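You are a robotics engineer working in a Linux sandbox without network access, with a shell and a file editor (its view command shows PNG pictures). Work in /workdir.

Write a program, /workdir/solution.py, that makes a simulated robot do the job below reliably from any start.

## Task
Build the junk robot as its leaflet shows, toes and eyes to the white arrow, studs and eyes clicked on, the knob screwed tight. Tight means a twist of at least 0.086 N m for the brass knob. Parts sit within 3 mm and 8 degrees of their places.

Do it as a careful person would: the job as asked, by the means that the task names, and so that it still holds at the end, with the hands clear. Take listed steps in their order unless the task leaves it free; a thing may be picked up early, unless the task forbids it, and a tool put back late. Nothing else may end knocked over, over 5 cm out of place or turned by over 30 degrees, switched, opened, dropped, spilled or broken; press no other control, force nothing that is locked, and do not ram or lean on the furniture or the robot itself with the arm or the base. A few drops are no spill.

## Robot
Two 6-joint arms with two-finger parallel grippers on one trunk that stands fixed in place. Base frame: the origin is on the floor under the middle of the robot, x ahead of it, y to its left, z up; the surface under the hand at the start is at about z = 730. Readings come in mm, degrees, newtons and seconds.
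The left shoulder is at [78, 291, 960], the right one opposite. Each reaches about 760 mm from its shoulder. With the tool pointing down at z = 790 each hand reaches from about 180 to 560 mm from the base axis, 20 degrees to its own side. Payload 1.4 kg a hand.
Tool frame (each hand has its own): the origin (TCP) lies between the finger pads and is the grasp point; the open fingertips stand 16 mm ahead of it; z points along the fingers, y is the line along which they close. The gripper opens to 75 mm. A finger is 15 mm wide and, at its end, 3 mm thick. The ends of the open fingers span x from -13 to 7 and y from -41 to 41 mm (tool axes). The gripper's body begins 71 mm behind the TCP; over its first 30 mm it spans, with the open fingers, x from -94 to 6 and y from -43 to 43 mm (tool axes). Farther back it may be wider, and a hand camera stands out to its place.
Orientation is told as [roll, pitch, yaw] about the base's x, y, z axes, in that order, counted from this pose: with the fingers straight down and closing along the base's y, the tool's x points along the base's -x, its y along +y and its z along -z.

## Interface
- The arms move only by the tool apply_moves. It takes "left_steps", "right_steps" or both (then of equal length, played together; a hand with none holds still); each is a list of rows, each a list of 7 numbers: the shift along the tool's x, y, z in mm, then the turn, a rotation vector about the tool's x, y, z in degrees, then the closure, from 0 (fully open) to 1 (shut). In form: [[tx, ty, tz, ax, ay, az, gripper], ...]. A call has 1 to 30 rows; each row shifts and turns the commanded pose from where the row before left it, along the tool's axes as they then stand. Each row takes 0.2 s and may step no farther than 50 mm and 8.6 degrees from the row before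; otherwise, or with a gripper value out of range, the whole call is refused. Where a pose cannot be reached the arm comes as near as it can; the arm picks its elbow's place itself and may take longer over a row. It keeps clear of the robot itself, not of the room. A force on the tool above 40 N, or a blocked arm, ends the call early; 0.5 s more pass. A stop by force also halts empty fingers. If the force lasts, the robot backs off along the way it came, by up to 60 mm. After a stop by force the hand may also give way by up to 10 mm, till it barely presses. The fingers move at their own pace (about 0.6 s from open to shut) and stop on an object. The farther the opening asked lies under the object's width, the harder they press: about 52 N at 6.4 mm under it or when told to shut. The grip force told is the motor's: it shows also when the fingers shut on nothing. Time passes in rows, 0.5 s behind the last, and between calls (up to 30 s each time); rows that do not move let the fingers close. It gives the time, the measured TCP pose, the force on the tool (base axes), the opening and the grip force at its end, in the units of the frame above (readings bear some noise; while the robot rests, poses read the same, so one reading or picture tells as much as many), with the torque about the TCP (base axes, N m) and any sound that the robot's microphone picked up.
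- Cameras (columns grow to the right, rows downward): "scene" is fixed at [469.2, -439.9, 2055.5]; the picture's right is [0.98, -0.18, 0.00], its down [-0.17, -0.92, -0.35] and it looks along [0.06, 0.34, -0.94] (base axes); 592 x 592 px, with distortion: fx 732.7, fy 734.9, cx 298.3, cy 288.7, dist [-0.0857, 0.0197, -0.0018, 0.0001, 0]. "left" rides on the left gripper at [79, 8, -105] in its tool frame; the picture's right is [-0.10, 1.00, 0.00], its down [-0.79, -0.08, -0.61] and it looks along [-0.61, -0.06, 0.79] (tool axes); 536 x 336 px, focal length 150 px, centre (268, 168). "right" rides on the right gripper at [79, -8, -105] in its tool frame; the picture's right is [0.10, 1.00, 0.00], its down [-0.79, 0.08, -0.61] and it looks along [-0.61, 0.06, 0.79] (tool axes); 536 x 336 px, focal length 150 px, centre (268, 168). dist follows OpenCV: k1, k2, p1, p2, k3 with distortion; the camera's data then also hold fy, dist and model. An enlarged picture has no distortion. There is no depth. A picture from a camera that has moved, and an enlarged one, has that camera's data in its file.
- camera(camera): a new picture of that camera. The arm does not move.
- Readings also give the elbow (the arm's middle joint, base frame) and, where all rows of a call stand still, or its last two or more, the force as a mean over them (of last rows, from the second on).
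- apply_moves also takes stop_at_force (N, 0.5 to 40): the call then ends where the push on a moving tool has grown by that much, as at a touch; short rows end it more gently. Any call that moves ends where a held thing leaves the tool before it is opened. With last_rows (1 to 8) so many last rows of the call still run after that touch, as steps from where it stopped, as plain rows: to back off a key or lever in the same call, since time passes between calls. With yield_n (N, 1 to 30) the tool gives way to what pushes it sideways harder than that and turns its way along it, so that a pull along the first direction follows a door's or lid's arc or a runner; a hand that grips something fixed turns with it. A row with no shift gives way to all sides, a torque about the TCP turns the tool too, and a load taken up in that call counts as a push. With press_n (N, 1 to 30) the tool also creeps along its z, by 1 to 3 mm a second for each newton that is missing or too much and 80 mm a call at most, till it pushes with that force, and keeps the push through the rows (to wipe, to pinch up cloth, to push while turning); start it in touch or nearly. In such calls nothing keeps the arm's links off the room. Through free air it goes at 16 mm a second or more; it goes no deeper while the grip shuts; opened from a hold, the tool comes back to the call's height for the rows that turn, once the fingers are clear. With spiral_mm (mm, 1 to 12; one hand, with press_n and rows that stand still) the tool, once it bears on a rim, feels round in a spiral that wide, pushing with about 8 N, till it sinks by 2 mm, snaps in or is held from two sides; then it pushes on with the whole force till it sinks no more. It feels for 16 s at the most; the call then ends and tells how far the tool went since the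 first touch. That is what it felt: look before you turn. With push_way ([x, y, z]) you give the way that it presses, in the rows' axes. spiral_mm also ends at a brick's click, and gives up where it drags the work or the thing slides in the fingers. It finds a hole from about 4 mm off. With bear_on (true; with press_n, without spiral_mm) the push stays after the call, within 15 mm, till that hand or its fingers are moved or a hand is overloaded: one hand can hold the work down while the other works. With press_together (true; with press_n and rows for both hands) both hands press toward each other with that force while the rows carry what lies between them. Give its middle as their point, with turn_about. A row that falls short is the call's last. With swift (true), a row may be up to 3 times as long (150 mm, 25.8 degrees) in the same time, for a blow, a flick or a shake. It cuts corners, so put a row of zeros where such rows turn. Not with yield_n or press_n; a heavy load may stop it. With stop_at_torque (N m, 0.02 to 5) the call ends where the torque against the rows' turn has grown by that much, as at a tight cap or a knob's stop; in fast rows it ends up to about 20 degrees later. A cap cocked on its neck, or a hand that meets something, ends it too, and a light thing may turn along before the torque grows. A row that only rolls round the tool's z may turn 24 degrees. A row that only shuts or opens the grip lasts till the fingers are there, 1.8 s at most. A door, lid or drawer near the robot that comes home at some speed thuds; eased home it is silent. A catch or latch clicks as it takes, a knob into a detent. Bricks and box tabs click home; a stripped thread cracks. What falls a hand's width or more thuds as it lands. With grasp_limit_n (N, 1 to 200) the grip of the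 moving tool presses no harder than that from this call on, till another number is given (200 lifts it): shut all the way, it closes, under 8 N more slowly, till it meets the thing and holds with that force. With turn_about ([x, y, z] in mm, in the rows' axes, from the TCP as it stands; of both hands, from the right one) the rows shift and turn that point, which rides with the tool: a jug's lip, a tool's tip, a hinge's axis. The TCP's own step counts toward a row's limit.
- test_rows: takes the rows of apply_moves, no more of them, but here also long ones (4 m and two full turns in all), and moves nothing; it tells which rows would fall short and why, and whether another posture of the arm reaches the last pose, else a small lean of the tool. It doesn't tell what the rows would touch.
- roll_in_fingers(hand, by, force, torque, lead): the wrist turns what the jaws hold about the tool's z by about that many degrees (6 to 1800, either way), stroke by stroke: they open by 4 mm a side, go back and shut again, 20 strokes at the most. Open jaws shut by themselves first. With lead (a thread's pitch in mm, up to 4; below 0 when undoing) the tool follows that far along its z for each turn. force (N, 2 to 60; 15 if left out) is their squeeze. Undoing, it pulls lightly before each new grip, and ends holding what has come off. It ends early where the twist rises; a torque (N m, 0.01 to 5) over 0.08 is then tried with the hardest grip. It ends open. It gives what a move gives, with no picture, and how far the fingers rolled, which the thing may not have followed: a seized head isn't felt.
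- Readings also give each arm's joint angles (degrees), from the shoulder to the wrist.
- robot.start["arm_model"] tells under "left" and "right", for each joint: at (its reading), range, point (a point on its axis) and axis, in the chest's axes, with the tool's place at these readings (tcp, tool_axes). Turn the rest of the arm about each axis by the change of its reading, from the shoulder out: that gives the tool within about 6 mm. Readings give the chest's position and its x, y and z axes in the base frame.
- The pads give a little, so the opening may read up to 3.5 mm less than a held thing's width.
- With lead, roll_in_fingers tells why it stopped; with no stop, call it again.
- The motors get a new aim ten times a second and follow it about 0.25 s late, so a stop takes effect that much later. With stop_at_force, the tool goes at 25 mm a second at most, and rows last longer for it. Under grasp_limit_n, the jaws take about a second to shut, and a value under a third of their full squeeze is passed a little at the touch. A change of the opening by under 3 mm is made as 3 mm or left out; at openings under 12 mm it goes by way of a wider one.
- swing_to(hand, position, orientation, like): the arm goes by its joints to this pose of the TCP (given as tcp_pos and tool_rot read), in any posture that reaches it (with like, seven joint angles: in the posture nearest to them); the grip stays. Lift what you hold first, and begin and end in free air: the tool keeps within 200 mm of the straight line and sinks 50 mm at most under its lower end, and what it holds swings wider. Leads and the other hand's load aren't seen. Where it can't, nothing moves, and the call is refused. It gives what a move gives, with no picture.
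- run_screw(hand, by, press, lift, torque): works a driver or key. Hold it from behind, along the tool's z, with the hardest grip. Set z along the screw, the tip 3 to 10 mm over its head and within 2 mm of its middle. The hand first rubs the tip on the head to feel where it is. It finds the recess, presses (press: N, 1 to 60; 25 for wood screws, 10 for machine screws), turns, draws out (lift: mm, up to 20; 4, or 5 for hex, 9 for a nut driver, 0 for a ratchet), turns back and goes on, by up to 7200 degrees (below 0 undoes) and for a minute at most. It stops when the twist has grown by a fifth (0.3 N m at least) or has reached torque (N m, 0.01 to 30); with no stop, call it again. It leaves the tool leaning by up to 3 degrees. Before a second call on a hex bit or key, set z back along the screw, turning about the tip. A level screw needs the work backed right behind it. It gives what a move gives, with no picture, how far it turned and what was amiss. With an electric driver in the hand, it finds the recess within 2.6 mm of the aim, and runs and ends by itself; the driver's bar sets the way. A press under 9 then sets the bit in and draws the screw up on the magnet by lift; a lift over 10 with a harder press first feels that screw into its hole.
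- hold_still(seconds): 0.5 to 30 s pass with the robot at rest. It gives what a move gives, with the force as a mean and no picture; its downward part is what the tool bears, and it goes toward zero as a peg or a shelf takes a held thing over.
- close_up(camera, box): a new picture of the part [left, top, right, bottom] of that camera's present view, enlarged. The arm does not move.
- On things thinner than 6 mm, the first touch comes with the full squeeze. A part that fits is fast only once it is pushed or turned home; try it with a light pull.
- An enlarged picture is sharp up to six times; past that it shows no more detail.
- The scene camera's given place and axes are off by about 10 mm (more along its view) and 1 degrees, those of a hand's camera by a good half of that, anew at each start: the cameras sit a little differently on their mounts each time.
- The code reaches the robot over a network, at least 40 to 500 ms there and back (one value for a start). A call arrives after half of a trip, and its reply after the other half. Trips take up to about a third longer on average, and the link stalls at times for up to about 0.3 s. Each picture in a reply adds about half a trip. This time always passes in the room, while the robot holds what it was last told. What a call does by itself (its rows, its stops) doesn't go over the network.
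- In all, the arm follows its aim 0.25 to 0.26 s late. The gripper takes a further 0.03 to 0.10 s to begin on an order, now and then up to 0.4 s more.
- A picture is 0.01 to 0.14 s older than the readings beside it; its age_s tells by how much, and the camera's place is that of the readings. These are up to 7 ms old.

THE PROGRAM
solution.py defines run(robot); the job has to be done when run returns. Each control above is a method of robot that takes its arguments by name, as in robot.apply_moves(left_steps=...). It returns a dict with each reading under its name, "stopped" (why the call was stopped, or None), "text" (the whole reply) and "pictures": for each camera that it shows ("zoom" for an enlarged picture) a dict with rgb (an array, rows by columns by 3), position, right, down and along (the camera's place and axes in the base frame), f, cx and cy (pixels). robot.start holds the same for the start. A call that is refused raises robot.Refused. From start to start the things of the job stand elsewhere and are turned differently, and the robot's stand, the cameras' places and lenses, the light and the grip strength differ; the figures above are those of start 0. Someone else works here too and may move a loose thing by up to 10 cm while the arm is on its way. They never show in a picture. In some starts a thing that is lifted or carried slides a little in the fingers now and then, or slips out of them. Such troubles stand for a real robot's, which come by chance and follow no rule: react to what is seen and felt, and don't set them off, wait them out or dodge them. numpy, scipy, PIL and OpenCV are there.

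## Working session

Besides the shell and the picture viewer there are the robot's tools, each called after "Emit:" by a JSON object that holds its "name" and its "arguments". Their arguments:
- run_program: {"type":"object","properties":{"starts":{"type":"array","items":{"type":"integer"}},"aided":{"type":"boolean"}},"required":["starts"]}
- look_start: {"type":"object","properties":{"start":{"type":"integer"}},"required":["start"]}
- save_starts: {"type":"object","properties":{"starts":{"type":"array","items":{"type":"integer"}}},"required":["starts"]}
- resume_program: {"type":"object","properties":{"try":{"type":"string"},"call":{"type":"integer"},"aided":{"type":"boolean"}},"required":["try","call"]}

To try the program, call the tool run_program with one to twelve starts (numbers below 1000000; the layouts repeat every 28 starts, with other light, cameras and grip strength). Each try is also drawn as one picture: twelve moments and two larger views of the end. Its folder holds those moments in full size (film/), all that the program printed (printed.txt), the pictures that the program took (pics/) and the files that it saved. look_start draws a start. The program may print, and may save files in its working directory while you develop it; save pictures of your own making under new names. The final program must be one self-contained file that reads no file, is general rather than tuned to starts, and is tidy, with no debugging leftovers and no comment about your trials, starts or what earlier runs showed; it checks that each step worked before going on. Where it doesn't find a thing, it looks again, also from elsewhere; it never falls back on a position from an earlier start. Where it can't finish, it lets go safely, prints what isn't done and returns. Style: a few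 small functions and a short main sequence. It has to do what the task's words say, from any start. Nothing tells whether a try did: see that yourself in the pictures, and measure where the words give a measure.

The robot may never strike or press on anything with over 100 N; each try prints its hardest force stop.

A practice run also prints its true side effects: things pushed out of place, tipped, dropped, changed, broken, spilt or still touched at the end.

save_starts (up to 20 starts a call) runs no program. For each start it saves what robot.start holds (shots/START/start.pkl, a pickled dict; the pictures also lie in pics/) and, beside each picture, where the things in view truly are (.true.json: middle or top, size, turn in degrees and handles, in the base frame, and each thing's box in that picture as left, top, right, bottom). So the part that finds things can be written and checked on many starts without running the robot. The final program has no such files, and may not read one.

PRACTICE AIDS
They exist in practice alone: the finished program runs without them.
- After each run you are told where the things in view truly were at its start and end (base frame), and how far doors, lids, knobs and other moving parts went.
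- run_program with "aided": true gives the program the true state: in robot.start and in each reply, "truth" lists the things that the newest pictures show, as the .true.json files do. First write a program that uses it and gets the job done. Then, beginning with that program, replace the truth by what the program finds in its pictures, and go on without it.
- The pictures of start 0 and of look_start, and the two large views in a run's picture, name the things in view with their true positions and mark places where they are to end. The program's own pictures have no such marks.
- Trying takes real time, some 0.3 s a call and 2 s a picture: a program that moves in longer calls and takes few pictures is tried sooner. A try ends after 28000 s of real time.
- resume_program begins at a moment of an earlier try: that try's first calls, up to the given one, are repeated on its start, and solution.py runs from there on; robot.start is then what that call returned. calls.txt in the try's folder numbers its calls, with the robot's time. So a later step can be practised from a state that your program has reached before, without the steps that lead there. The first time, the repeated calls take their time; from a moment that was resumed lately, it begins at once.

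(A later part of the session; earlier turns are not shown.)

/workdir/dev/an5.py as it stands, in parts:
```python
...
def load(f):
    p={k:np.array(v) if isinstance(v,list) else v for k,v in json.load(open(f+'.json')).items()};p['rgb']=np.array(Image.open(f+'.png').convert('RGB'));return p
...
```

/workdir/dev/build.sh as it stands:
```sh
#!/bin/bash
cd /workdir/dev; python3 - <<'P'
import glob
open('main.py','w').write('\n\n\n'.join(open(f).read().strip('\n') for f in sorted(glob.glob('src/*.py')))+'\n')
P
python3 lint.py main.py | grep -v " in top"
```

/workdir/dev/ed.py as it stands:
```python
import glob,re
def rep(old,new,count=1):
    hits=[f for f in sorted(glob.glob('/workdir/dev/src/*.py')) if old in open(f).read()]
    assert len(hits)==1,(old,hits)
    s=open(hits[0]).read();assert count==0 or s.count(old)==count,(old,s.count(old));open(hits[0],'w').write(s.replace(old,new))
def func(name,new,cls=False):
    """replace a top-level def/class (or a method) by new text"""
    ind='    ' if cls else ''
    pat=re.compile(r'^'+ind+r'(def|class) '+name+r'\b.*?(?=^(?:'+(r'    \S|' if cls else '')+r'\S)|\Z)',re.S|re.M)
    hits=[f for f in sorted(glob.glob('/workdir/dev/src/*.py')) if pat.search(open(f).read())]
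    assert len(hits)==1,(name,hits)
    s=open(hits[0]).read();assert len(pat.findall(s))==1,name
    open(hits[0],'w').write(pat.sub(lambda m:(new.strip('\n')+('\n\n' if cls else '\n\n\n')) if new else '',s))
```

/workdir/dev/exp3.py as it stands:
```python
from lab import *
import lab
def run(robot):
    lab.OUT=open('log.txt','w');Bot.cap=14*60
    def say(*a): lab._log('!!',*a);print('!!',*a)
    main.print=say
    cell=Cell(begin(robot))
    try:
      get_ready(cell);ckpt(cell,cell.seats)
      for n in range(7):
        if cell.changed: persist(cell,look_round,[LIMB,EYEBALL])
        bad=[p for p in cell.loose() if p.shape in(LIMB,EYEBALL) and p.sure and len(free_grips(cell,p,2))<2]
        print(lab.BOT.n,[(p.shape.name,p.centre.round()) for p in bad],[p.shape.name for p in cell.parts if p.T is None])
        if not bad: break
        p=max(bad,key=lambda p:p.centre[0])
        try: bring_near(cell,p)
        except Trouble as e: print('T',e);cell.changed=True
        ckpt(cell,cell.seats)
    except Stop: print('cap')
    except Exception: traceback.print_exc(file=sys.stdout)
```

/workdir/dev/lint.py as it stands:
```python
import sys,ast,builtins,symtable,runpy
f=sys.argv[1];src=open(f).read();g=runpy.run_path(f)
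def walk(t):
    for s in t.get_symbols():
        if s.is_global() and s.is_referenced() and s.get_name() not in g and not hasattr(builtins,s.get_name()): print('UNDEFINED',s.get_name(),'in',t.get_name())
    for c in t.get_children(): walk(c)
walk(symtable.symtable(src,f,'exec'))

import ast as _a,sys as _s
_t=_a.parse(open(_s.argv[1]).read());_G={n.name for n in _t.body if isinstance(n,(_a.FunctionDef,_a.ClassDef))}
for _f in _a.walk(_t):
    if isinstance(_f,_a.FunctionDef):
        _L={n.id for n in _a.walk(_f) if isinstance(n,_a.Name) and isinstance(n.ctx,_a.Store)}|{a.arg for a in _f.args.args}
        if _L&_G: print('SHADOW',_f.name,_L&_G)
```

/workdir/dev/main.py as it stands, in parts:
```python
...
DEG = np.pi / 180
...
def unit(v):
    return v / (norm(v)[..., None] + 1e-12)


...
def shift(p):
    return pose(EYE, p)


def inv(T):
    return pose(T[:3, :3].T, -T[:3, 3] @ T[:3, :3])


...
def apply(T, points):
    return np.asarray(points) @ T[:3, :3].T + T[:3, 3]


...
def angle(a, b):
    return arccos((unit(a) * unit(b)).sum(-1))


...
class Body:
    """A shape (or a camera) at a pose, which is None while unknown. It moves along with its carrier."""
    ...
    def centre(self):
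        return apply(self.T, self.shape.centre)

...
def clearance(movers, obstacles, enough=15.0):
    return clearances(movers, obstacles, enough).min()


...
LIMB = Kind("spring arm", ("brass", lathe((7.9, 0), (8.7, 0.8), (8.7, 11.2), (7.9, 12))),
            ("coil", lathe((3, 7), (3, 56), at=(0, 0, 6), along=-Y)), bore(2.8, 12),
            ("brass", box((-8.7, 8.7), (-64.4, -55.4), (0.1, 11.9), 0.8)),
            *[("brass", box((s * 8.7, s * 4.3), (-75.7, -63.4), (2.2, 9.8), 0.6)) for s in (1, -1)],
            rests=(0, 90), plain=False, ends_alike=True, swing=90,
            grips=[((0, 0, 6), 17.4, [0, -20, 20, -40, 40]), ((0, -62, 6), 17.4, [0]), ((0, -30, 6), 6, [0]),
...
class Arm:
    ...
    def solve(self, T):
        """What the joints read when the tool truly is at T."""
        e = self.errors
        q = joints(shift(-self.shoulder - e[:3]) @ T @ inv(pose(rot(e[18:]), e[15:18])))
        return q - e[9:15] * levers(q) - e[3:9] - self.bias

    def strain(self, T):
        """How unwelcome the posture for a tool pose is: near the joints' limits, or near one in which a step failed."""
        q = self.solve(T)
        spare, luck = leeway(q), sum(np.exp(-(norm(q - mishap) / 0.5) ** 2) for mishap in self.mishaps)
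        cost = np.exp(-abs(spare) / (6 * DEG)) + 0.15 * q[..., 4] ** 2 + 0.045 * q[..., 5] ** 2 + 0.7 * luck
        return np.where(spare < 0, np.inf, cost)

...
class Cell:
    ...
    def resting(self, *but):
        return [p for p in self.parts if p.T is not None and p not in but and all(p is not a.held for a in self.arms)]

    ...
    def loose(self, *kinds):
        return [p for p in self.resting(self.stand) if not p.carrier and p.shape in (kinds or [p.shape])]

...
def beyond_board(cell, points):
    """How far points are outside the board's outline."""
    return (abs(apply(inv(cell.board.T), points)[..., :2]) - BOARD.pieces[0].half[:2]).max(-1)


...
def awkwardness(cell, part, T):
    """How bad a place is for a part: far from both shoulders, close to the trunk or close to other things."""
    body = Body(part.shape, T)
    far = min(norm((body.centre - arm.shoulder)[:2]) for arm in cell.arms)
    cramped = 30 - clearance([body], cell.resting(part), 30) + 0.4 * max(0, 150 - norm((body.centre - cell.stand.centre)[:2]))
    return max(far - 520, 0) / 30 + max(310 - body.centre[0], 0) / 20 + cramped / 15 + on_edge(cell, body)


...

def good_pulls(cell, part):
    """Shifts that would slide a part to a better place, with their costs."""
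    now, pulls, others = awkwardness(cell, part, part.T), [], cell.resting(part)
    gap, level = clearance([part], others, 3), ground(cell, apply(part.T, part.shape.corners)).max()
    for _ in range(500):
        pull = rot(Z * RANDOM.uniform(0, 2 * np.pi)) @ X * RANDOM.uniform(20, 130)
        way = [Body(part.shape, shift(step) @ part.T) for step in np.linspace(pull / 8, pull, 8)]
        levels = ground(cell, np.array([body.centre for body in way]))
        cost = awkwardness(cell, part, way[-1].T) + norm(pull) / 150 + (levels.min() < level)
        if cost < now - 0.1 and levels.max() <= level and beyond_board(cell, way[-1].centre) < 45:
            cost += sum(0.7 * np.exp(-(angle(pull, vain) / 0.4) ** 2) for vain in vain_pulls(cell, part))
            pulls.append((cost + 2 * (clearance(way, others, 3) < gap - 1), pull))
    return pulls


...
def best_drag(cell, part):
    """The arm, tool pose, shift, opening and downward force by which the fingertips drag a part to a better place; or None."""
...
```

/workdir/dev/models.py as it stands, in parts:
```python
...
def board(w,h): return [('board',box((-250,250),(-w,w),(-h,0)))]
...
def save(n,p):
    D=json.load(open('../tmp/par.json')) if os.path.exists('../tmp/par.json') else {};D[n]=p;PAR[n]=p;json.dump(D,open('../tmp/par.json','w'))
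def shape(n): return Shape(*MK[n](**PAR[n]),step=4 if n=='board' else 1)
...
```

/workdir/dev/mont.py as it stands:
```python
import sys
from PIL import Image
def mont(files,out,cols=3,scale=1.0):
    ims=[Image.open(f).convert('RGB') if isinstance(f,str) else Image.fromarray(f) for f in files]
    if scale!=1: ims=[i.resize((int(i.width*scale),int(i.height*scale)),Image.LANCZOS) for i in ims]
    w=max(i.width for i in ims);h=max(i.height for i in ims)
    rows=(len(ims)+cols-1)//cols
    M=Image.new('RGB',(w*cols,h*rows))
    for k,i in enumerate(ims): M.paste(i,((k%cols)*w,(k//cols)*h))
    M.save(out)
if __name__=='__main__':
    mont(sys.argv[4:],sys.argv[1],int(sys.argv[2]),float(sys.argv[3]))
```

```bash
cd /workdir/dev; for f in /tmp/s1.txt /tmp/s2.txt; do tail -n 3 $f; done; cat src/3_parts.py | sed -n 1,118p; ls ../runs | grep -E "start(12|40|124)$"; ls ../shots/12 ../shots/12/pics
```

```text
#592   seat 0.64 [0. 0. 0.] [0. 0. 0.]
296
smoke ok
#420   seat 0.73 [0. 0. 0.] [0. 0. 0.]
275
smoke ok
# Red over green and blue over green (as logarithms, the board being neutral), their slack, least and most brightness.
COLOURS = {"teal": (-0.45, -0.03, 0.07, -1.4, -0.1), "steel": (0.02, -0.04, 0.06, -1.2, 0.8),
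           "brass": (0.2, -0.62, 0.06, -1.3, 0.7), "copper": (0.5, -0.45, 0.06, -1.3, 0.6),
           "blue": (-0.36, 0.38, 0.1, -1.4, 0.3), "iron": (0.08, -0.055, 0.035, -1.4, -0.4),
           "white": (0.035, -0.065, 0.025, -0.6, 0.8), "cream": (0.05, -0.13, 0.025, -0.9, 0.7),
           "wood": (0.18, -0.27, 0.04, -1.0, 0.5), "red": (0.82, -0.04, 0.08, -1.5, 0.2),
           "dark": (0, 0, 9, -9, -0.6), "finger": (0.02, -0.04, 0.1, -9, -0.3), "any": (0, 0, 9, -9, 9),
           "label": (0.09, -0.19, 0.07, -1.2, 0.7), "coil": (0, 0, 9, -9, 9)}
VAGUE = ["any", "coil"]


class Kind(Shape):
    """A sort of part. Its origin is the mouth of its hole, its z runs up the hole, its front is -y.

    rests: the ways in which it can lie; grips: where the fingers can take it, as (point, width, bearings, tilt);
    plain: it has no front; marks: the small pieces that alone tell its front from its back;
    swing: by how many degrees it may be turned on its peg when it is let go.
    """

    def __init__(self, name, *pieces, marks=(), rests=(0, 90, 180), grips=(), plain=True, ends_alike=False, swing=0):
        super().__init__(*pieces, *marks)
        self.name, self.grips, self.plain, self.ends_alike = name, grips, plain, ends_alike
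        self.marks, self.swing = marks and Shape(*marks), 180 if plain else swing
        self.rests = [rot(np.multiply(r if np.ndim(r) else r * Y, DEG)) for r in rests]

    def tilt(self, T):
        """How far from upright a part of this kind is at a pose."""
        return arccos(abs(T[2, 2]) if self.ends_alike else T[2, 2])

    def flipped(self, T, axis):
        return T @ about(self.pieces[0].centre, axis * np.pi)


def bore(radius, height):
    return "dark", lathe((radius, -0.1), (radius, height + 0.1), sides=16)


def pin(colour, radius, start, end, **where):
    return colour, lathe((radius, start), (radius, end - 1.5), (radius - 1, end), sides=12, **where)


def cog(colour, radius, hole):
    tooth = np.array([[x, s * w, z] for x, w in ((radius - 3.3, 1.9), (radius, 1.05)) for s in (1, -1) for z in (0, 2.95)])
    return [(colour, lathe((8, 1), (8, 11.2), (7.2, 12))), (colour, lathe((radius - 2.8, 0), (radius - 2.8, 3))),
            bore(hole, 12), *[(colour, tooth @ rot(Z * k * np.pi / 7)) for k in range(14)]]


ALL_ROUND = None
STAND = Kind("iron stand", ("iron", lathe((62, 0), (62, 7.7), (54.8, 15.9))),
             *[pin("steel", 3, 15, 98.2, at=(x, 0, 0)) for x in (-19, 19)],
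             marks=[("white", [[x, y, z] for x, y in ((-7.1, -40), (7.1, -40), (0, -50.2)) for z in (15.9, 16.1)])],
             rests=[0], grips=[((x, 0, 141), 45.8, [90]) for x in (0, -20, 20)], plain=False)
SHOE = Kind("copper shoe", ("copper", lathe((11.6, 0), (12, 0.4), (12, 11.2), (11.1, 12.1))),
            ("copper", np.vstack([box((-11.5, 11.5), (-15, -7), (0, 10), 1.4)] + [
                lathe((8.5, 0), (10.5, 2), (10.5, 8.5), (9.1, 10), at=(x, -22.9, 0)) for x in (-1.8, 1.8)])),
            bore(3.3, 12.1), rests=(0, 90, -90, 180), plain=False,
            grips=[*[((0, y, 6), 24, [0]) for y in (-12, 0, -21)], ((0, -10.7, 5.5), 45.4, [80, 90, 100])])
REEL = Kind("red reel", ("red", lathe((12.35, 1), (12.35, 31))), ("wood", lathe((12.95, 0), (12.95, 2.5))),
            ("wood", lathe((12.95, 29.5), (12.95, 32))), bore(3.3, 32),
            rests=(0, 90), grips=[((0, 0, 20), 26, ALL_ROUND)], ends_alike=True)
CHINA = Kind("china bead", ("cream", lathe((8.05, 0), (10.55, 2), (10.95, 5), (10.95, 9), (10.55, 12), (8.05, 14))),
             ("any", bore(3.3, 14)[1]), rests=(0, 90), grips=[((0, 0, 7), 22, ALL_ROUND)], ends_alike=True)
TIN = Kind("tea tin", ("teal", box((-36.9, 36.9), (-22, 22), (0, 61))),
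           ("steel", box((-37.9, 37.9), (-22.9, 22.9), (60.1, 69.9), 1)), pin("steel", 3, 68, 164.4),
           *[pin("brass", 2.5, 35, 57, at=(0, 0, 49), along=s * X) for s in (1, -1)],
           *[pin("brass", 2.5, 68, 77, at=(x, 0, 0)) for x in (-29, 29)],
           ("label", box((-33.7, 33.7), (-22.1, 22.1), (1.8, 22.6))),
           marks=[pin("brass", 2.5, 20, 37, at=(0, 0, 42), along=-Y)],
           rests=(0, 90 * X, -75 * X), grips=[((0, 0, 110), 6, ALL_ROUND)], plain=False)
STUD = Kind("shoulder stud", ("brass", lathe((7.45, 0), (7.45, 7.9), (6.5, 9.9), (3.8, 11.5), (0.5, 12))), bore(2.8, 5),
            grips=[((0, 0, 5), 15, ALL_ROUND)])
COG = Kind("red cog", *cog("red", 16, 2.8), rests=(0, 135, 180),
           grips=[((0, 0, 9), 16, ALL_ROUND), ((0, 0, 1), 32, ALL_ROUND)])
LIMB = Kind("spring arm", ("brass", lathe((7.9, 0), (8.7, 0.8), (8.7, 11.2), (7.9, 12))),
            ("coil", lathe((3, 7), (3, 56), at=(0, 0, 6), along=-Y)), bore(2.8, 12),
            ("brass", box((-8.7, 8.7), (-64.4, -55.4), (0.1, 11.9), 0.8)),
            *[("brass", box((s * 8.7, s * 4.3), (-75.7, -63.4), (2.2, 9.8), 0.6)) for s in (1, -1)],
            rests=(0, 90), plain=False, ends_alike=True, swing=90,
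            grips=[((0, 0, 6), 17.4, [0, -20, 20, -40, 40]), ((0, -62, 6), 17.4, [0]), ((0, -30, 6), 6, [0]),
                   *[((0, -34, 6), 6, [0], tilt) for tilt in (60, 90, 120)]])
COLLAR = Kind("collar cog", *cog("brass", 16.95, 3.3), rests=(0, 135, 180),
              grips=[((0, 0, 9), 16, ALL_ROUND), ((0, 0, 1), 34, ALL_ROUND)])
HEAD = Kind("spice tin", ("cream", box((-25, 25), (-18, 18), (0, 36), 0.4)), ("any", bore(3.3, 36)[1]),
            marks=[pin("brass", 2.5, 17, 25, at=(x, 0, 23), along=-Y) for x in (-12.5, 12.5)]
            + [("dark", box((x - 1, x + 1), (-18.1, -17), (3.6, 9.6))) for x in range(-10, 11, 4)],
            rests=(0, 90, -90, 180, -90 * X), plain=False,
            grips=[((0, 0, 24), 50, [0]), ((0, 0, 36), 36, [90]), ((0, 0, 28), 61, [-36, 36])])
EYEBALL = Kind("eye", ("white", lathe((9.5, 0), (9.5, 9), (8.5, 10))),
               ("dark", lathe((4.9, 9), (4.9, 10.1), (4.5, 10.8))), bore(2.8, 5), grips=[((0, 0, 5), 19, ALL_ROUND)])
DOME = Kind("bell dome", ("copper", lathe((21.95, 0), (21.95, 9.9), (18.75, 16.3), (12.95, 20.6), (5, 22))), bore(3.3, 22),
            grips=[((0, 0, 6), 44, ALL_ROUND)])
BLUE = Kind("blue bead", ("blue", lathe((7.05, 0), (8.7, 1.6), (9.45, 4.5), (9.45, 9.5), (8.7, 12.4), (7.05, 14))),
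            bore(3.3, 14), rests=(0, 90), grips=[((0, 0, 7), 19, ALL_ROUND)], ends_alike=True)
KNOB = Kind("brass knob", ("brass", lathe((8, 4.5), (12.7, 8.3), (12.7, 16.2), (11.4, 19), (5, 21.3), (0.5, 22))),
            ("brass", lathe((6.95, 0), (6.95, 7))), bore(3.3, 5),
            rests=(0, 55, 90, 165), grips=[((0, 0, 12.5), 25.5, ALL_ROUND)])

FINGER = Shape(("finger", [[6, 0, 16], [-7, 0, 16], [5, 2.8, 16], [-6, 1.5, 16],
                           [6, 1.8, -60], [-74.3, 1.8, -60], [5, 16.3, -60], [-73.3, 3.3, -60]]),
               ("finger", [[5, 3, -2], [-15, 1.5, -2], [5.3, 3.7, -2], [4.8, 28, -60], [5, 3, -60], [-70, 3, -60]]),
               ("finger", [[x, y, z] for x, z, thick in ((-45, -27, 3), (-95, -60, 8), (-95, -70, 8), (-20, -62, 26),
                                                         (5, -70, 28), (0, -27, 5)) for y in (2, thick)]),
               crease=-1)
HAND = Shape(("finger", box((-95, 7), (-44, 44), (-101, -63))),
             ("finger", box((-76, -12), (-32, 32), (-200, -100), 8)), step=3, berth=5)
LENS = Shape(("finger", box((-12, 12), (-12, 12), (-16, 0))), step=1, berth=9)
STALK = Shape(("finger", box((-15, 65), (-10, 10), (-122, -104))), step=2, berth=5)
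WRIST = Shape(("finger", box((-32, 106), (-40, 40), (-35, 85), 12)), step=3, berth=8)
FOREARM = Shape(("finger", box((-35, 280), (-40, 40), (-10, 95), 15)), step=4, berth=8)
UPPER_ARM = Shape(("finger", box((-35, 35), (-42, 42), (-35, 300), 15)), step=4, berth=8)
BOARD_LEVEL = 742
BOARD = Shape(("any", box((-250, 250), (-165, 165), (-12, 0))), step=4)
TABLE = Shape(("any", box((-900, 900), (-900, 900), (-90, -12))), step=50)
WALL = Shape(("any", box((420, 900), (-900, 900), (-12, 900))), step=50, berth=5)
EASEL = Shape(("any", [[x, y, z] for x in (-235, 235) for y, z in ((0, 0), (200, 0), (76, 300))]), step=20, berth=5)
TOWER = Shape(("any", lathe((60, 0), (60, 160), (15, 245))), step=4)
TRUNK = Shape(("finger", box((-200, 135), (-400, 400), (780, 900))),
              ("finger", box((-200, 40), (-120, 120), (900, 1050))), ("finger", box((-120, 20), (-60, 60), (1050, 1500))), step=20, berth=31)
006_start12
033_start124
037_start12
039_start12
../shots/12:
pics
start.pkl

../shots/12/pics:
000_left.json
000_left.png
000_left.true.json
000_right.json
000_right.png
000_right.true.json
000_scene.json
000_scene.png
000_scene.true.json
```

```bash
cd /workdir/dev; grep -E "!!|drag|examined|found spring|take" ../runs/039_start12/log.txt | head -50; ls ../runs/039_start12 ../runs/039_start12/ov | head -80; python3 - <<'E'
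import json
t=json.load(open('/workdir/shots/12/pics/000_scene.true.json'))
for x in (t if isinstance(t,list) else t.get('things',t)): print(x)
E
```

```text
#26 found spring arm 0.6 [667.87 -23.87 746.62] 4.4 False
#26 found spring arm 0.51 [745.86  35.64 736.97] 1.28 False
#102 examined copper shoe 0.58 [375.25 -53.6  747.71] [ 0.66  0.08 -0.44]
#108 examined copper shoe 0.6 [341.2   36.09 747.93] [-0.52 -0.22 -0.22]
#114 examined tea tin 0.63 [365.13 363.34 821.75] [ 0.22  0.19 -2.45]
#120 examined spring arm 0.69 [623.71   5.74 750.45] [-44.16  29.62   3.83]
#125 examined spring arm 0.56 [745.    35.06 736.82] [-0.86 -0.58 -0.15]
#131 examined eye 0.65 [415.06  43.25 747.49] [0.33 0.03 0.04]
#137 examined blue bead 0.68 [260.23  63.33 749.7 ] [ 0.07 -0.34 -0.21]
#143 examined brass knob 0.38 [ 555.94 -104.72  751.83] [-0.69  0.82 -1.22]
#143 drag spring arm right [717.37   4.67 756.29] [-36.33 -47.67   0.  ] 6 [ 25.24  74.41 -33.9  -11.76   4.67 -38.52]
#168 found spring arm 0.59 [653.74 -50.39 744.22] 26.14 False
#168 found spring arm 0.46 [732.63  26.47 747.98] 2.05 False
#176 examined spring arm 0.68 [653.19 -50.66 745.94] [-0.55 -0.27  1.72]
#182 examined spring arm 0.57 [735.65  28.43 737.88] [  3.02   1.95 -10.1 ]
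#182 take spring arm right lean 30.0 [653.19 -50.66 745.94]
#201 drag spring arm right [707.62  -0.36 758.53] [-30.58 -48.4    0.  ] 6 [ 26.06  72.19 -32.19  -8.32   0.52 -37.67]
#225 found spring arm 0.43 [732.5   26.64 748.  ] 0.0 False
#232 examined spring arm 0.65 [736.49  29.18 737.04] [  3.99   2.54 -10.96]
#232 drag spring arm right [707.34   0.13 755.9 ] [-25.17 -47.05   0.  ] 6 [ 26.24  71.27 -24.65 -19.85   2.06 -46.51]
#256 found spring arm 0.44 [732.59  26.44 748.  ] 0.0 False
#263 examined spring arm 0.54 [736.86  27.52 737.73] [  4.27   1.08 -10.27]
#263 drag spring arm right [708.64  -1.04 756.75] [-32.1  -48.95   0.  ] 6 [ 25.99  72.19 -31.09  -9.82   2.07 -44.15]
#285 found spring arm 0.43 [732.65  26.27 748.  ] 0.0 False
#292 examined spring arm 0.59 [735.25  27.93 736.13] [  2.6    1.65 -11.87]
#292 drag spring arm right [706.52  -0.53 756.63] [-32.1  -47.98   0.  ] 6 [ 26.28  71.45 -28.   -13.59   1.71 -45.91]
#316 found spring arm 0.44 [732.49  26.55 748.  ] 0.0 False
#324 examined spring arm 0.59 [735.45  29.09 737.83] [  2.96   2.54 -10.17]
#324 drag spring arm right [707.47  -0.38 758.14] [-24.52 -41.02   0.  ] 6 [ 25.5   71.44 -29.48 -11.76   2.9  -40.41]
#349 found spring arm 0.44 [732.94  25.77 748.  ] 0.0 False
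#357 examined spring arm 0.6 [736.41  27.26 737.28] [  3.47   1.49 -10.72]
../runs/039_start12:
calls.txt
ck143.pkl
ck182.pkl
ck201.pkl
ck232.pkl
ck263.pkl
ck292.pkl
ck324.pkl
ck357.pkl
film
film.png
log.txt
moves.pkl
ov
pics
printed.txt
solution.py
st

../runs/039_start12/ov:
0098_hand.jpg
0101_hand.jpg
0102_exam.jpg
0104_hand.jpg
0107_hand.jpg
0108_exam.jpg
0110_hand.jpg
0113_hand.jpg
0114_exam.jpg
0116_hand.jpg
0119_hand.jpg
0120_exam.jpg
0121_hand.jpg
0124_hand.jpg
0125_exam.jpg
0127_hand.jpg
0130_hand.jpg
0131_exam.jpg
0133_hand.jpg
0136_hand.jpg
0137_exam.jpg
0139_hand.jpg
0142_hand.jpg
0143_exam.jpg
0147_hand.jpg
0148_see.jpg
0171_hand.jpg
0175_hand.jpg
0176_exam.jpg
0177_hand.jpg
0181_hand.jpg
0182_exam.jpg
0186_hand.jpg
0187_see.jpg
0189_see.jpg
0194_hold.jpg
0196_hand.jpg
0197_hold.jpg
0201_see.jpg
0205_hand.jpg
0206_see.jpg
0228_hand.jpg
0231_hand.jpg
0232_exam.jpg
0238_hand.jpg
0239_see.jpg
0259_hand.jpg
0262_hand.jpg
0263_exam.jpg
0266_hand.jpg
0267_see.jpg
0288_hand.jpg
0291_hand.jpg
0292_exam.jpg
0298_hand.jpg
0299_see.jpg
0319_hand.jpg
0323_hand.jpg
0324_exam.jpg
{'name': 'iron stand', 'centre': [473.0, 153.0, 791.0], 'size': [124.0, 124.0, 98.0], 'yaw': 56.0, 'tilt': 0, 'foot_top_z': [742.0, 840.0], 'box': [245, 191, 322, 266]}
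{'name': 'copper shoe', 'centre': [352.0, -75.0, 748.0], 'size': [25.0, 46.0, 12.0], 'yaw': -143.0, 'tilt': 0, 'foot_top_z': [742.0, 754.0], 'box': [291, 386, 300, 399]}
{'name': 'red cotton reel', 'centre': [422.0, 49.0, 758.0], 'size': [26.0, 26.0, 32.0], 'yaw': -31.0, 'tilt': 0, 'foot_top_z': [742.0, 774.0], 'box': [289, 292, 296, 307]}
{'name': 'china bead', 'centre': [366.0, 98.0, 749.0], 'size': [22.0, 22.0, 14.0], 'yaw': -169.0, 'tilt': 0, 'foot_top_z': [742.0, 756.0]}
{'name': 'copper shoe', 'centre': [320.0, 15.0, 748.0], 'size': [25.0, 46.0, 12.0], 'yaw': -79.0, 'tilt': 0, 'foot_top_z': [742.0, 754.0]}
{'name': 'red cotton reel', 'centre': [586.0, -6.0, 758.0], 'size': [26.0, 26.0, 32.0], 'yaw': 39.0, 'tilt': 0, 'foot_top_z': [742.0, 774.0], 'box': [386, 267, 405, 288]}
{'name': 'china bead', 'centre': [488.0, -91.0, 749.0], 'size': [22.0, 22.0, 14.0], 'yaw': 148.0, 'tilt': 0, 'foot_top_z': [742.0, 756.0], 'box': [360, 349, 374, 363]}
{'name': 'tea tin', 'centre': [350.0, 340.0, 824.0], 'size': [114.0, 60.0, 164.0], 'yaw': 118.0, 'tilt': 0, 'foot_top_z': [742.0, 906.0], 'box': [127, 139, 163, 187]}
{'name': 'spring arm', 'centre': [645.0, -51.0, 746.0], 'size': [18.0, 85.0, 12.0], 'yaw': 92.0, 'tilt': 5, 'foot_top_z': [736.0, 755.0], 'box': [417, 269, 465, 303]}
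{'name': 'spring arm', 'centre': [723.0, 7.0, 736.0], 'size': [18.0, 85.0, 12.0], 'yaw': 142.0, 'tilt': 0, 'foot_top_z': [730.0, 742.0], 'box': [453, 208, 470, 260]}
{'name': 'red cog', 'centre': [549.0, 33.0, 748.0], 'size': [31.0, 31.0, 12.0], 'yaw': 121.0, 'tilt': 0, 'foot_top_z': [742.0, 754.0], 'box': [352, 260, 372, 279]}
{'name': 'collar cog', 'centre': [280.0, 82.0, 748.0], 'size': [33.0, 33.0, 12.0], 'yaw': -72.0, 'tilt': 0, 'foot_top_z': [742.0, 754.0], 'box': [187, 313, 207, 323]}
{'name': 'spice tin', 'centre': [589.0, 77.0, 760.0], 'size': [50.0, 36.0, 43.0], 'yaw': -45.0, 'tilt': 90, 'foot_top_z': [742.0, 778.0], 'box': [353, 212, 390, 247]}
{'name': 'bell dome', 'centre': [299.0, 245.0, 753.0], 'size': [44.0, 44.0, 22.0], 'yaw': -45.0, 'tilt': 0, 'foot_top_z': [742.0, 764.0], 'box': [149, 216, 177, 244]}
{'name': 'blue bead', 'centre': [240.0, 43.0, 749.0], 'size': [19.0, 19.0, 14.0], 'yaw': -83.0, 'tilt': 0, 'foot_top_z': [742.0, 756.0]}
{'name': 'shoulder stud', 'centre': [252.0, 185.0, 748.0], 'size': [15.0, 15.0, 12.0], 'yaw': -145.0, 'tilt': 0, 'foot_top_z': [742.0, 754.0], 'box': [148, 271, 159, 281]}
```

```bash
cd /workdir/dev; R=../runs/039_start12/ov; python3 mont.py /tmp/m.png 2 1 $R/0125_exam.jpg $R/0148_see.jpg $R/0182_exam.jpg $R/0206_see.jpg $R/0263_exam.jpg $R/0299_see.jpg; python3 -c "
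from PIL import Image
im=Image.open('/workdir/shots/12/pics/000_scene.png').crop((340,150,540,350)).resize((800,800),Image.LANCZOS);im.save('/tmp/c.png')"
```

```text
(no output)
```

View /tmp/m.png

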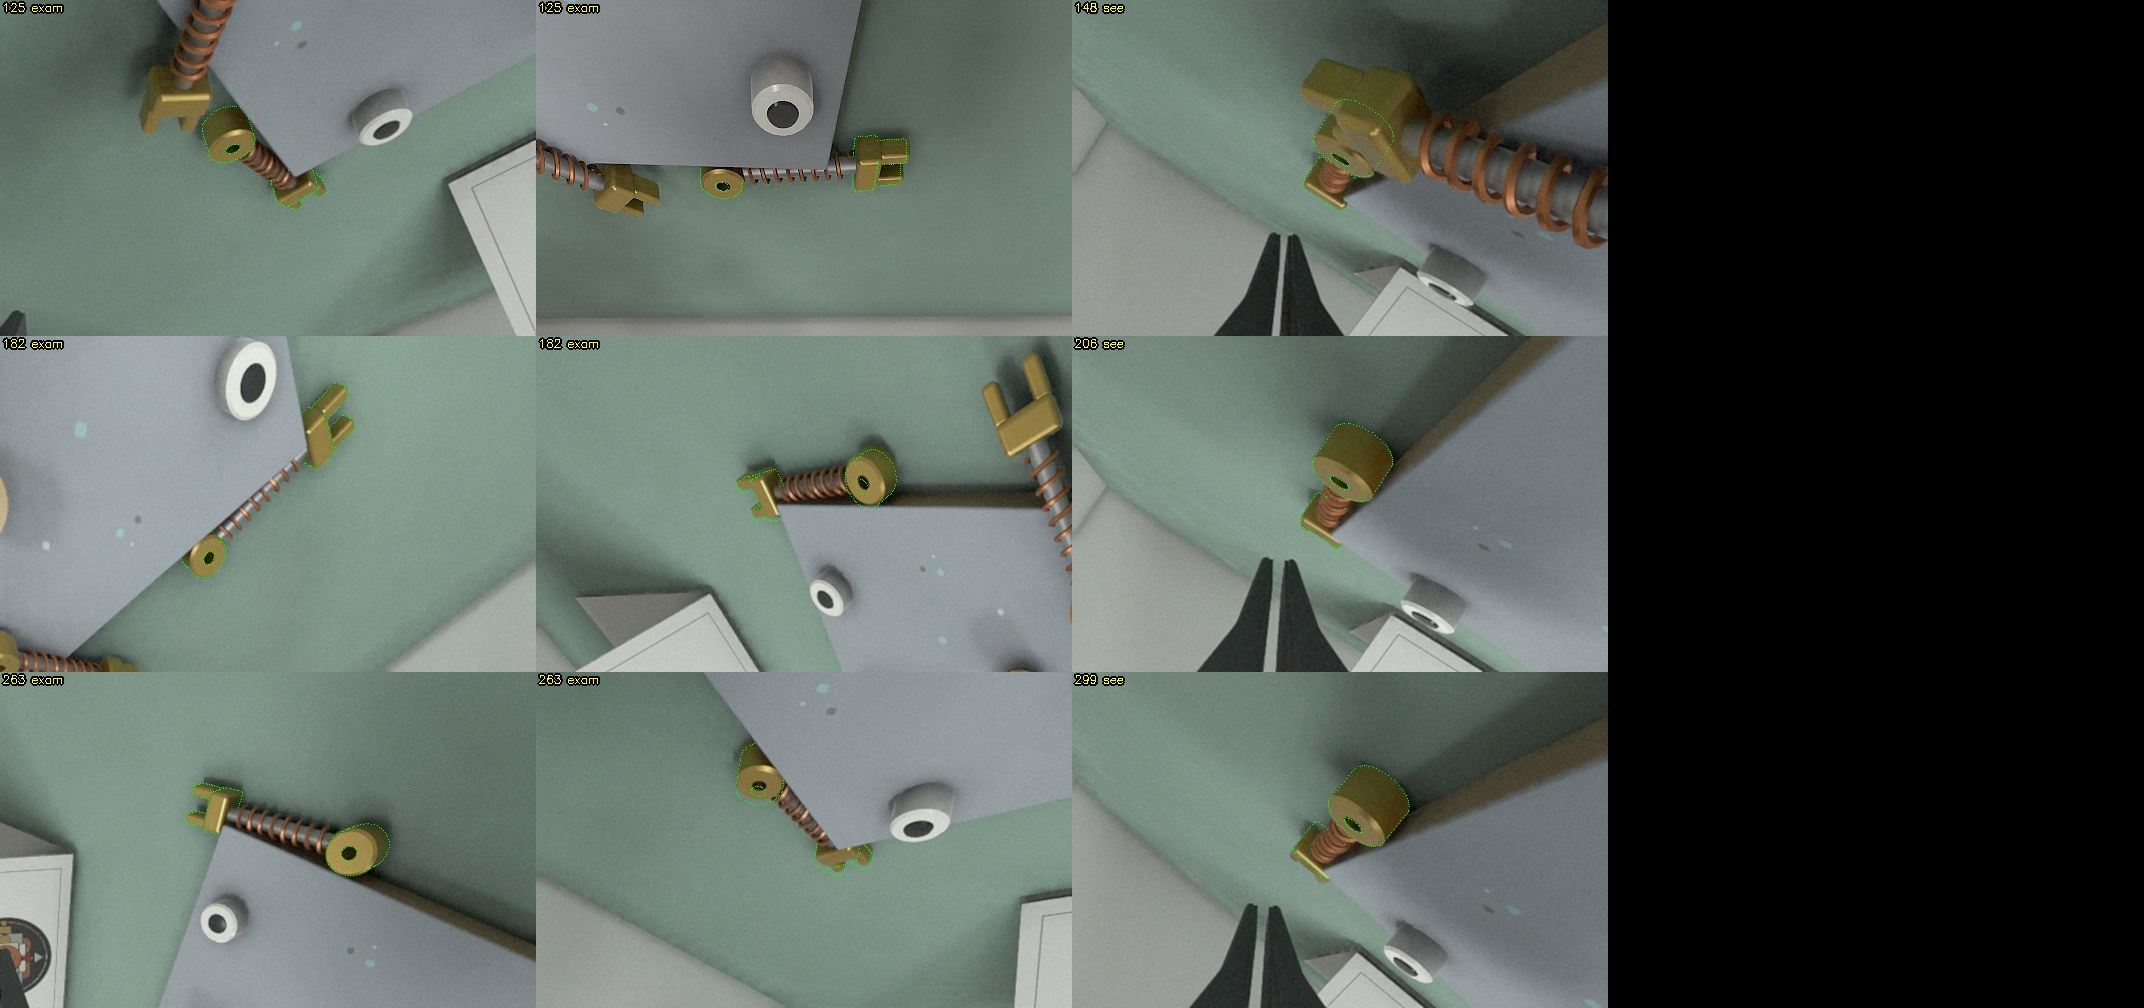

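View /tmp/c.png

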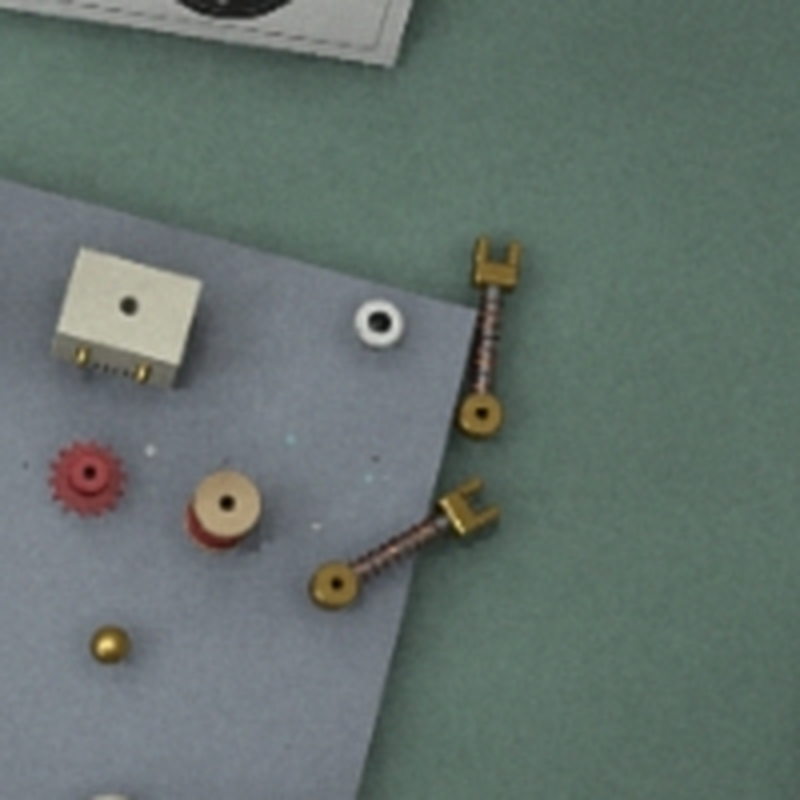

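```bash
cd /workdir/dev; cat > e_.py <<'E'
from ed import *
rep('''def good_pulls(cell, part):''','''def snagging(cell, part, pull):
    """How deep a pull would at first run a part that lies on the table into the board's edge."""
    corners = apply(part.T, part.shape.corners) + np.outer([3, 6, 10, 15], unit(pull))[:, None]
    on_table = part.centre[2] - part.shape.centre[2] < cell.board.T[2, 3] - 8
    return on_table * np.clip(2 - beyond_board(cell, corners).min(1), 0, 8).mean()


def good_pulls(cell, part):''')
rep('''            pulls.append((cost + 2 * (clearance(way, others, 3) < gap - 1), pull))''','''            pulls.append((cost + snagging(cell, part, pull) + 2 * (clearance(way, others, 3) < gap - 1), pull))''')
E
python3 e_.py; bash build.sh; cat > t_.py <<'E'
from t_plan import *
for n in (143,201,263,357):
    cell,seats=load(f'../runs/039_start12/ck{n}.pkl');cell.drags=[]
    for a in cell.arms: a.mishaps=[]
    part=max(cell.loose(LIMB),key=lambda p:p.centre[0]);B=inv(cell.board.T)
    print(n,'shoulder',cell.arms[1].errors[:3].round(),'hub',apply(B,part.T[:3,3]).round(1),'fork',apply(B@part.T,[[s*8.7,-55.4,6] for s in(1,-1)]).round(1).tolist())
    for k in range(4):
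        t0=time.process_time();w=best_drag(cell,part)
        if not w: print(' none');continue
        arm,T,pull,gap,F=w;pb=B[:3,:3]@pull
        print('  ',arm.side,F,pb[:2].round(),'theta %.0f'%(np.arctan2(pb[0],-pb[1])/DEG),'snag %.1f'%snagging(cell,part,pull),'lean %.0f'%(angle(T[:3,2],-Z)/DEG),(arm.solve(T)/DEG).round(),'tip',apply(inv(part.T)@T,[0,0,16]).round(1),'cpu %.1f'%(time.process_time()-t0))
        cell.drags.append((part.centre,pull))
E
python3 t_.py
```

```text
143 shoulder [35. 15. -1.] hub [261.3 122.1 -11.9] fork [[246.0, 176.1, -5.9], [263.3, 178.2, -5.9]]
   right 8 [ 15. -57.] theta 15 snag 0.7 lean 56 [ 25.  75. -38.  -6.   4. -38.] tip [-1.3 -5.4 17.6] cpu 2.5
   right 8 [ 23. -55.] theta 22 snag 0.1 lean 56 [ 24.  75. -37.  -7.  11. -45.] tip [-0.4 -5.5 17.6] cpu 2.3
   right 8 [ 15. -58.] theta 15 snag 0.7 lean 56 [ 25.  75. -37.  -7.   7. -43.] tip [-0.8 -5.5 17.6] cpu 2.3
   right 8 [ 20. -57.] theta 19 snag 0.4 lean 58 [ 23.  75. -36.  -8.  15. -42.] tip [-0.8 -5.3 17.7] cpu 4.0
201 shoulder [35. 15. -1.] hub [258.6 110.8   1.8] fork [[261.6, 166.8, -4.1], [244.2, 165.0, -4.1]]
   right 8 [ 37. -52.] theta 35 snag 2.7 lean 58 [ 25.  71. -28. -13.   5. -36.] tip [ 0.7 -4.9 -5.7] cpu 2.3
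   right 8 [ 30. -51.] theta 30 snag 3.3 lean 56 [ 26.  72. -30. -11.   0. -41.] tip [ 0.3 -5.4 -5.6] cpu 2.4
   right 8 [ 34. -49.] theta 34 snag 2.8 lean 60 [ 26.  71. -25. -19.   2. -41.] tip [-0.  -5.  -5.9] cpu 2.3
   right 8 [ 27. -46.] theta 30 snag 3.3 lean 58 [ 24.  71. -26. -15.   8. -43.] tip [ 0.  -5.2 -5.8] cpu 4.2
263 shoulder [35. 15. -1.] hub [260.  111.    0.1] fork [[263.1, 167.0, -5.9], [245.8, 165.2, -5.9]]
   right 8 [ 30. -54.] theta 29 snag 2.4 lean 57 [ 25.  71. -28. -13.   7. -41.] tip [ 0.4 -5.2 -5.7] cpu 2.1
   right 8 [ 20. -43.] theta 25 snag 2.8 lean 56 [ 26.  72. -30. -11.   1. -46.] tip [-0.  -5.6 -5.6] cpu 2.2
   right 8 [ 19. -50.] theta 20 snag 3.3 lean 58 [ 24.  71. -29. -13.   8. -38.] tip [ 1.  -5.2 -5.7] cpu 2.1
   right 8 [ 23. -53.] theta 23 snag 3.0 lean 57 [ 26.  72. -29. -13.   2. -43.] tip [ 0.3 -5.5 -5.7] cpu 3.8
357 shoulder [35. 15. -1.] hub [259.2 110.4 -10.8] fork [[246.0, 164.9, -4.6], [263.4, 166.3, -4.7]]
   right 8 [ 30. -50.] theta 31 snag 2.1 lean 60 [ 27.  71. -26. -18.  -1. -42.] tip [ 0.2 -5.2 17.8] cpu 2.2
   right 8 [ 18. -58.] theta 18 snag 3.6 lean 60 [ 25.  70. -23. -21.   7. -49.] tip [ 0.5 -5.4 17.8] cpu 2.2
   right 8 [ 33. -52.] theta 32 snag 2.0 lean 56 [ 25.  71. -30. -11.   5. -39.] tip [-0.4 -5.2 17.7] cpu 2.2
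   right 8 [ 29. -50.] theta 30 snag 2.1 lean 60 [ 26.  70. -23. -21.   5. -47.] tip [ 0.7 -5.2 17.9] cpu 4.2
```

```bash
cd /workdir/dev; cat > t_.py <<'E'
from t_plan import *
for n in (143,263):
    cell,seats=load(f'../runs/039_start12/ck{n}.pkl');cell.drags=[]
    part=max(cell.loose(LIMB),key=lambda p:p.centre[0]);B=inv(cell.board.T);now=awkwardness(cell,part,part.T)
    arm=cell.arms[1];arm.mishaps=[];T=best_drag(cell,part)[1]
    print(n,'now %.2f'%now,cell.board.T[:3,0].round(2))
    for th in range(0,91,10):
        o=[]
        for L in (20,35,50,64):
            pull=cell.board.T[:3,:3]@[L*np.sin(th*DEG),-L*np.cos(th*DEG),0];P=shift(pull)@part.T
            o.append('%5.2f b%2.0f s%4.1f|'%(awkwardness(cell,part,P)+L/150-now,beyond_board(cell,Body(LIMB,P).centre),arm.strain(shift(pull)@T)))
        print(th,'snag %.1f'%snagging(cell,part,pull),*o)
E
python3 t_.py
```

```text
143 now 7.15 [ 0.72 -0.69  0.  ]
0 snag 1.5  1.14 b 7 s 0.0|  1.18 b 7 s 0.0|  1.21 b 7 s 0.0|  0.75 b 7 s 0.0|
10 snag 1.0  1.02 b11 s 0.0|  1.00 b13 s 0.0| -0.16 b16 s 0.0| -0.46 b18 s 0.0|
20 snag 0.3  0.11 b14 s 0.0|  0.20 b19 s 0.0|  0.02 b24 s 0.0| -0.23 b29 s 0.0|
30 snag 0.0  0.23 b17 s 0.0|  0.41 b25 s 0.0|  0.23 b32 s 0.0|  0.05 b39 s 0.0|
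40 snag 0.0  0.34 b20 s 0.0|  0.60 b30 s 0.0|  0.48 b39 s 0.0|  0.36 b48 s 0.0|
50 snag 0.0  0.44 b23 s 0.1|  0.79 b34 s 0.0|  0.75 b46 s 0.0|  0.71 b56 s 0.0|
60 snag 0.0  0.54 b25 s 0.1|  0.95 b38 s 0.1|  1.03 b51 s 0.1|  1.08 b63 s 0.1|
70 snag 0.0  0.63 b26 s 0.1|  1.10 b40 s 0.1|  1.32 b54 s 0.1|  1.45 b67 s 0.1|
80 snag 0.0  0.70 b27 s 0.1|  1.22 b42 s 0.2|  1.61 b57 s 0.3|  1.82 b70 s 0.5|
90 snag 0.0  0.75 b27 s 0.2|  1.31 b42 s 0.4|  1.88 b57 s inf|  2.17 b71 s inf|
263 now 7.08 [ 0.72 -0.69  0.  ]
0 snag 6.1  1.15 b 7 s 0.0|  1.18 b 7 s 0.0|  0.91 b 7 s 0.0|  0.08 b 7 s 0.0|
10 snag 4.7  1.03 b10 s 0.0|  0.93 b13 s 0.0| -0.44 b15 s 0.0| -0.74 b18 s 0.0|
20 snag 3.4  0.02 b13 s 0.0|  0.00 b19 s 0.0| -0.27 b24 s 0.0| -0.51 b29 s 0.0|
30 snag 2.3  0.14 b17 s 0.0|  0.15 b24 s 0.0| -0.05 b32 s 0.0| -0.23 b39 s 0.0|
40 snag 1.6  0.25 b20 s 0.0|  0.32 b29 s 0.0|  0.20 b39 s 0.0|  0.09 b48 s 0.0|
50 snag 1.2  0.36 b22 s 0.0|  0.51 b33 s 0.0|  0.47 b45 s 0.0|  0.43 b56 s 0.0|
60 snag 1.0  0.45 b24 s 0.0|  0.71 b37 s 0.0|  0.75 b50 s 0.0|  0.80 b62 s 0.0|
70 snag 0.8  0.54 b25 s 0.0|  0.91 b40 s 0.0|  1.04 b54 s 0.1|  1.17 b67 s 0.1|
80 snag 0.6  0.61 b26 s 0.0|  1.11 b41 s 0.1|  1.33 b56 s 0.1|  1.54 b70 s 0.1|
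90 snag 0.5  0.66 b27 s 0.1|  1.22 b42 s 0.1|  1.60 b57 s 0.2|  1.89 b71 s 0.3|
```

```bash
cd /workdir/dev; cat > e_.py <<'E'
from ed import *
func('snagging','''
def on_table(cell, part):
    return part.centre[2] - part.shape.centre[2] < cell.board.T[2, 3] - 8


def snagging(cell, part, pull):
    """How deep a pull would at first run a part that lies on the table into the board's edge."""
    corners = apply(part.T, part.shape.corners) + np.outer([3, 6, 10, 15], unit(pull))[:, None]
    return on_table(cell, part) * np.clip(4 - beyond_board(cell, corners).min(1), 0, 8).mean()
''')
rep('now, pulls, others = awkwardness(cell, part, part.T), [], cell.resting(part)','now, pulls, others = awkwardness(cell, part, part.T) + 0.7 * on_table(cell, part), [], cell.resting(part)')
E
python3 e_.py; bash build.sh; cat > t_.py <<'E'
from t_plan import *
for n in (143,263):
    cell,seats=load(f'../runs/039_start12/ck{n}.pkl');cell.drags=[]
    for a in cell.arms: a.mishaps=[]
    part=max(cell.loose(LIMB),key=lambda p:p.centre[0]);B=inv(cell.board.T)
    for k in range(3):
        t0=time.process_time();w=best_drag(cell,part)
        if not w: print(' none');continue
        arm,T,pull,gap,F=w;pb=B[:3,:3]@pull
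        print(n,arm.side,F,pb[:2].round(),'theta %.0f'%(np.arctan2(pb[0],-pb[1])/DEG),'snag %.1f'%snagging(cell,part,pull),'lean %.0f'%(angle(T[:3,2],-Z)/DEG),(arm.solve(T)/DEG).round(),'cpu %.1f'%(time.process_time()-t0))
        cell.drags.append((part.centre,pull))
E
python3 t_.py; cat > ../solution.py <<'E'
import sys; sys.path.insert(0,'/workdir/dev')
import exp3
def run(robot): exp3.run(robot)
E
sed -i 's/Bot.cap=14\*60/Bot.cap=17*60/; s/for n in range(7)/for n in range(9)/' exp3.py
```

```text
143 right 8 [ 36. -50.] theta 36 snag 0.2 lean 56 [ 25.  75. -38.  -6.   4. -38.] cpu 2.8
143 right 8 [ 17. -12.] theta 56 snag 0.0 lean 57 [ 27.  75. -35. -10.  -1. -41.] cpu 2.2
143 right 8 [ 35. -54.] theta 33 snag 0.3 lean 56 [ 25.  75. -37.  -7.   7. -43.] cpu 2.8
263 right 8 [ 24. -19.] theta 53 snag 2.4 lean 60 [ 25.  70. -23. -21.   5. -45.] cpu 2.9
263 right 8 [ 20. -10.] theta 63 snag 1.9 lean 59 [ 27.  71. -25. -18.  -0. -46.] cpu 2.8
263 right 8 [ 19. -13.] theta 56 snag 2.2 lean 60 [ 26.  71. -24. -20.   4. -43.] cpu 2.9
```

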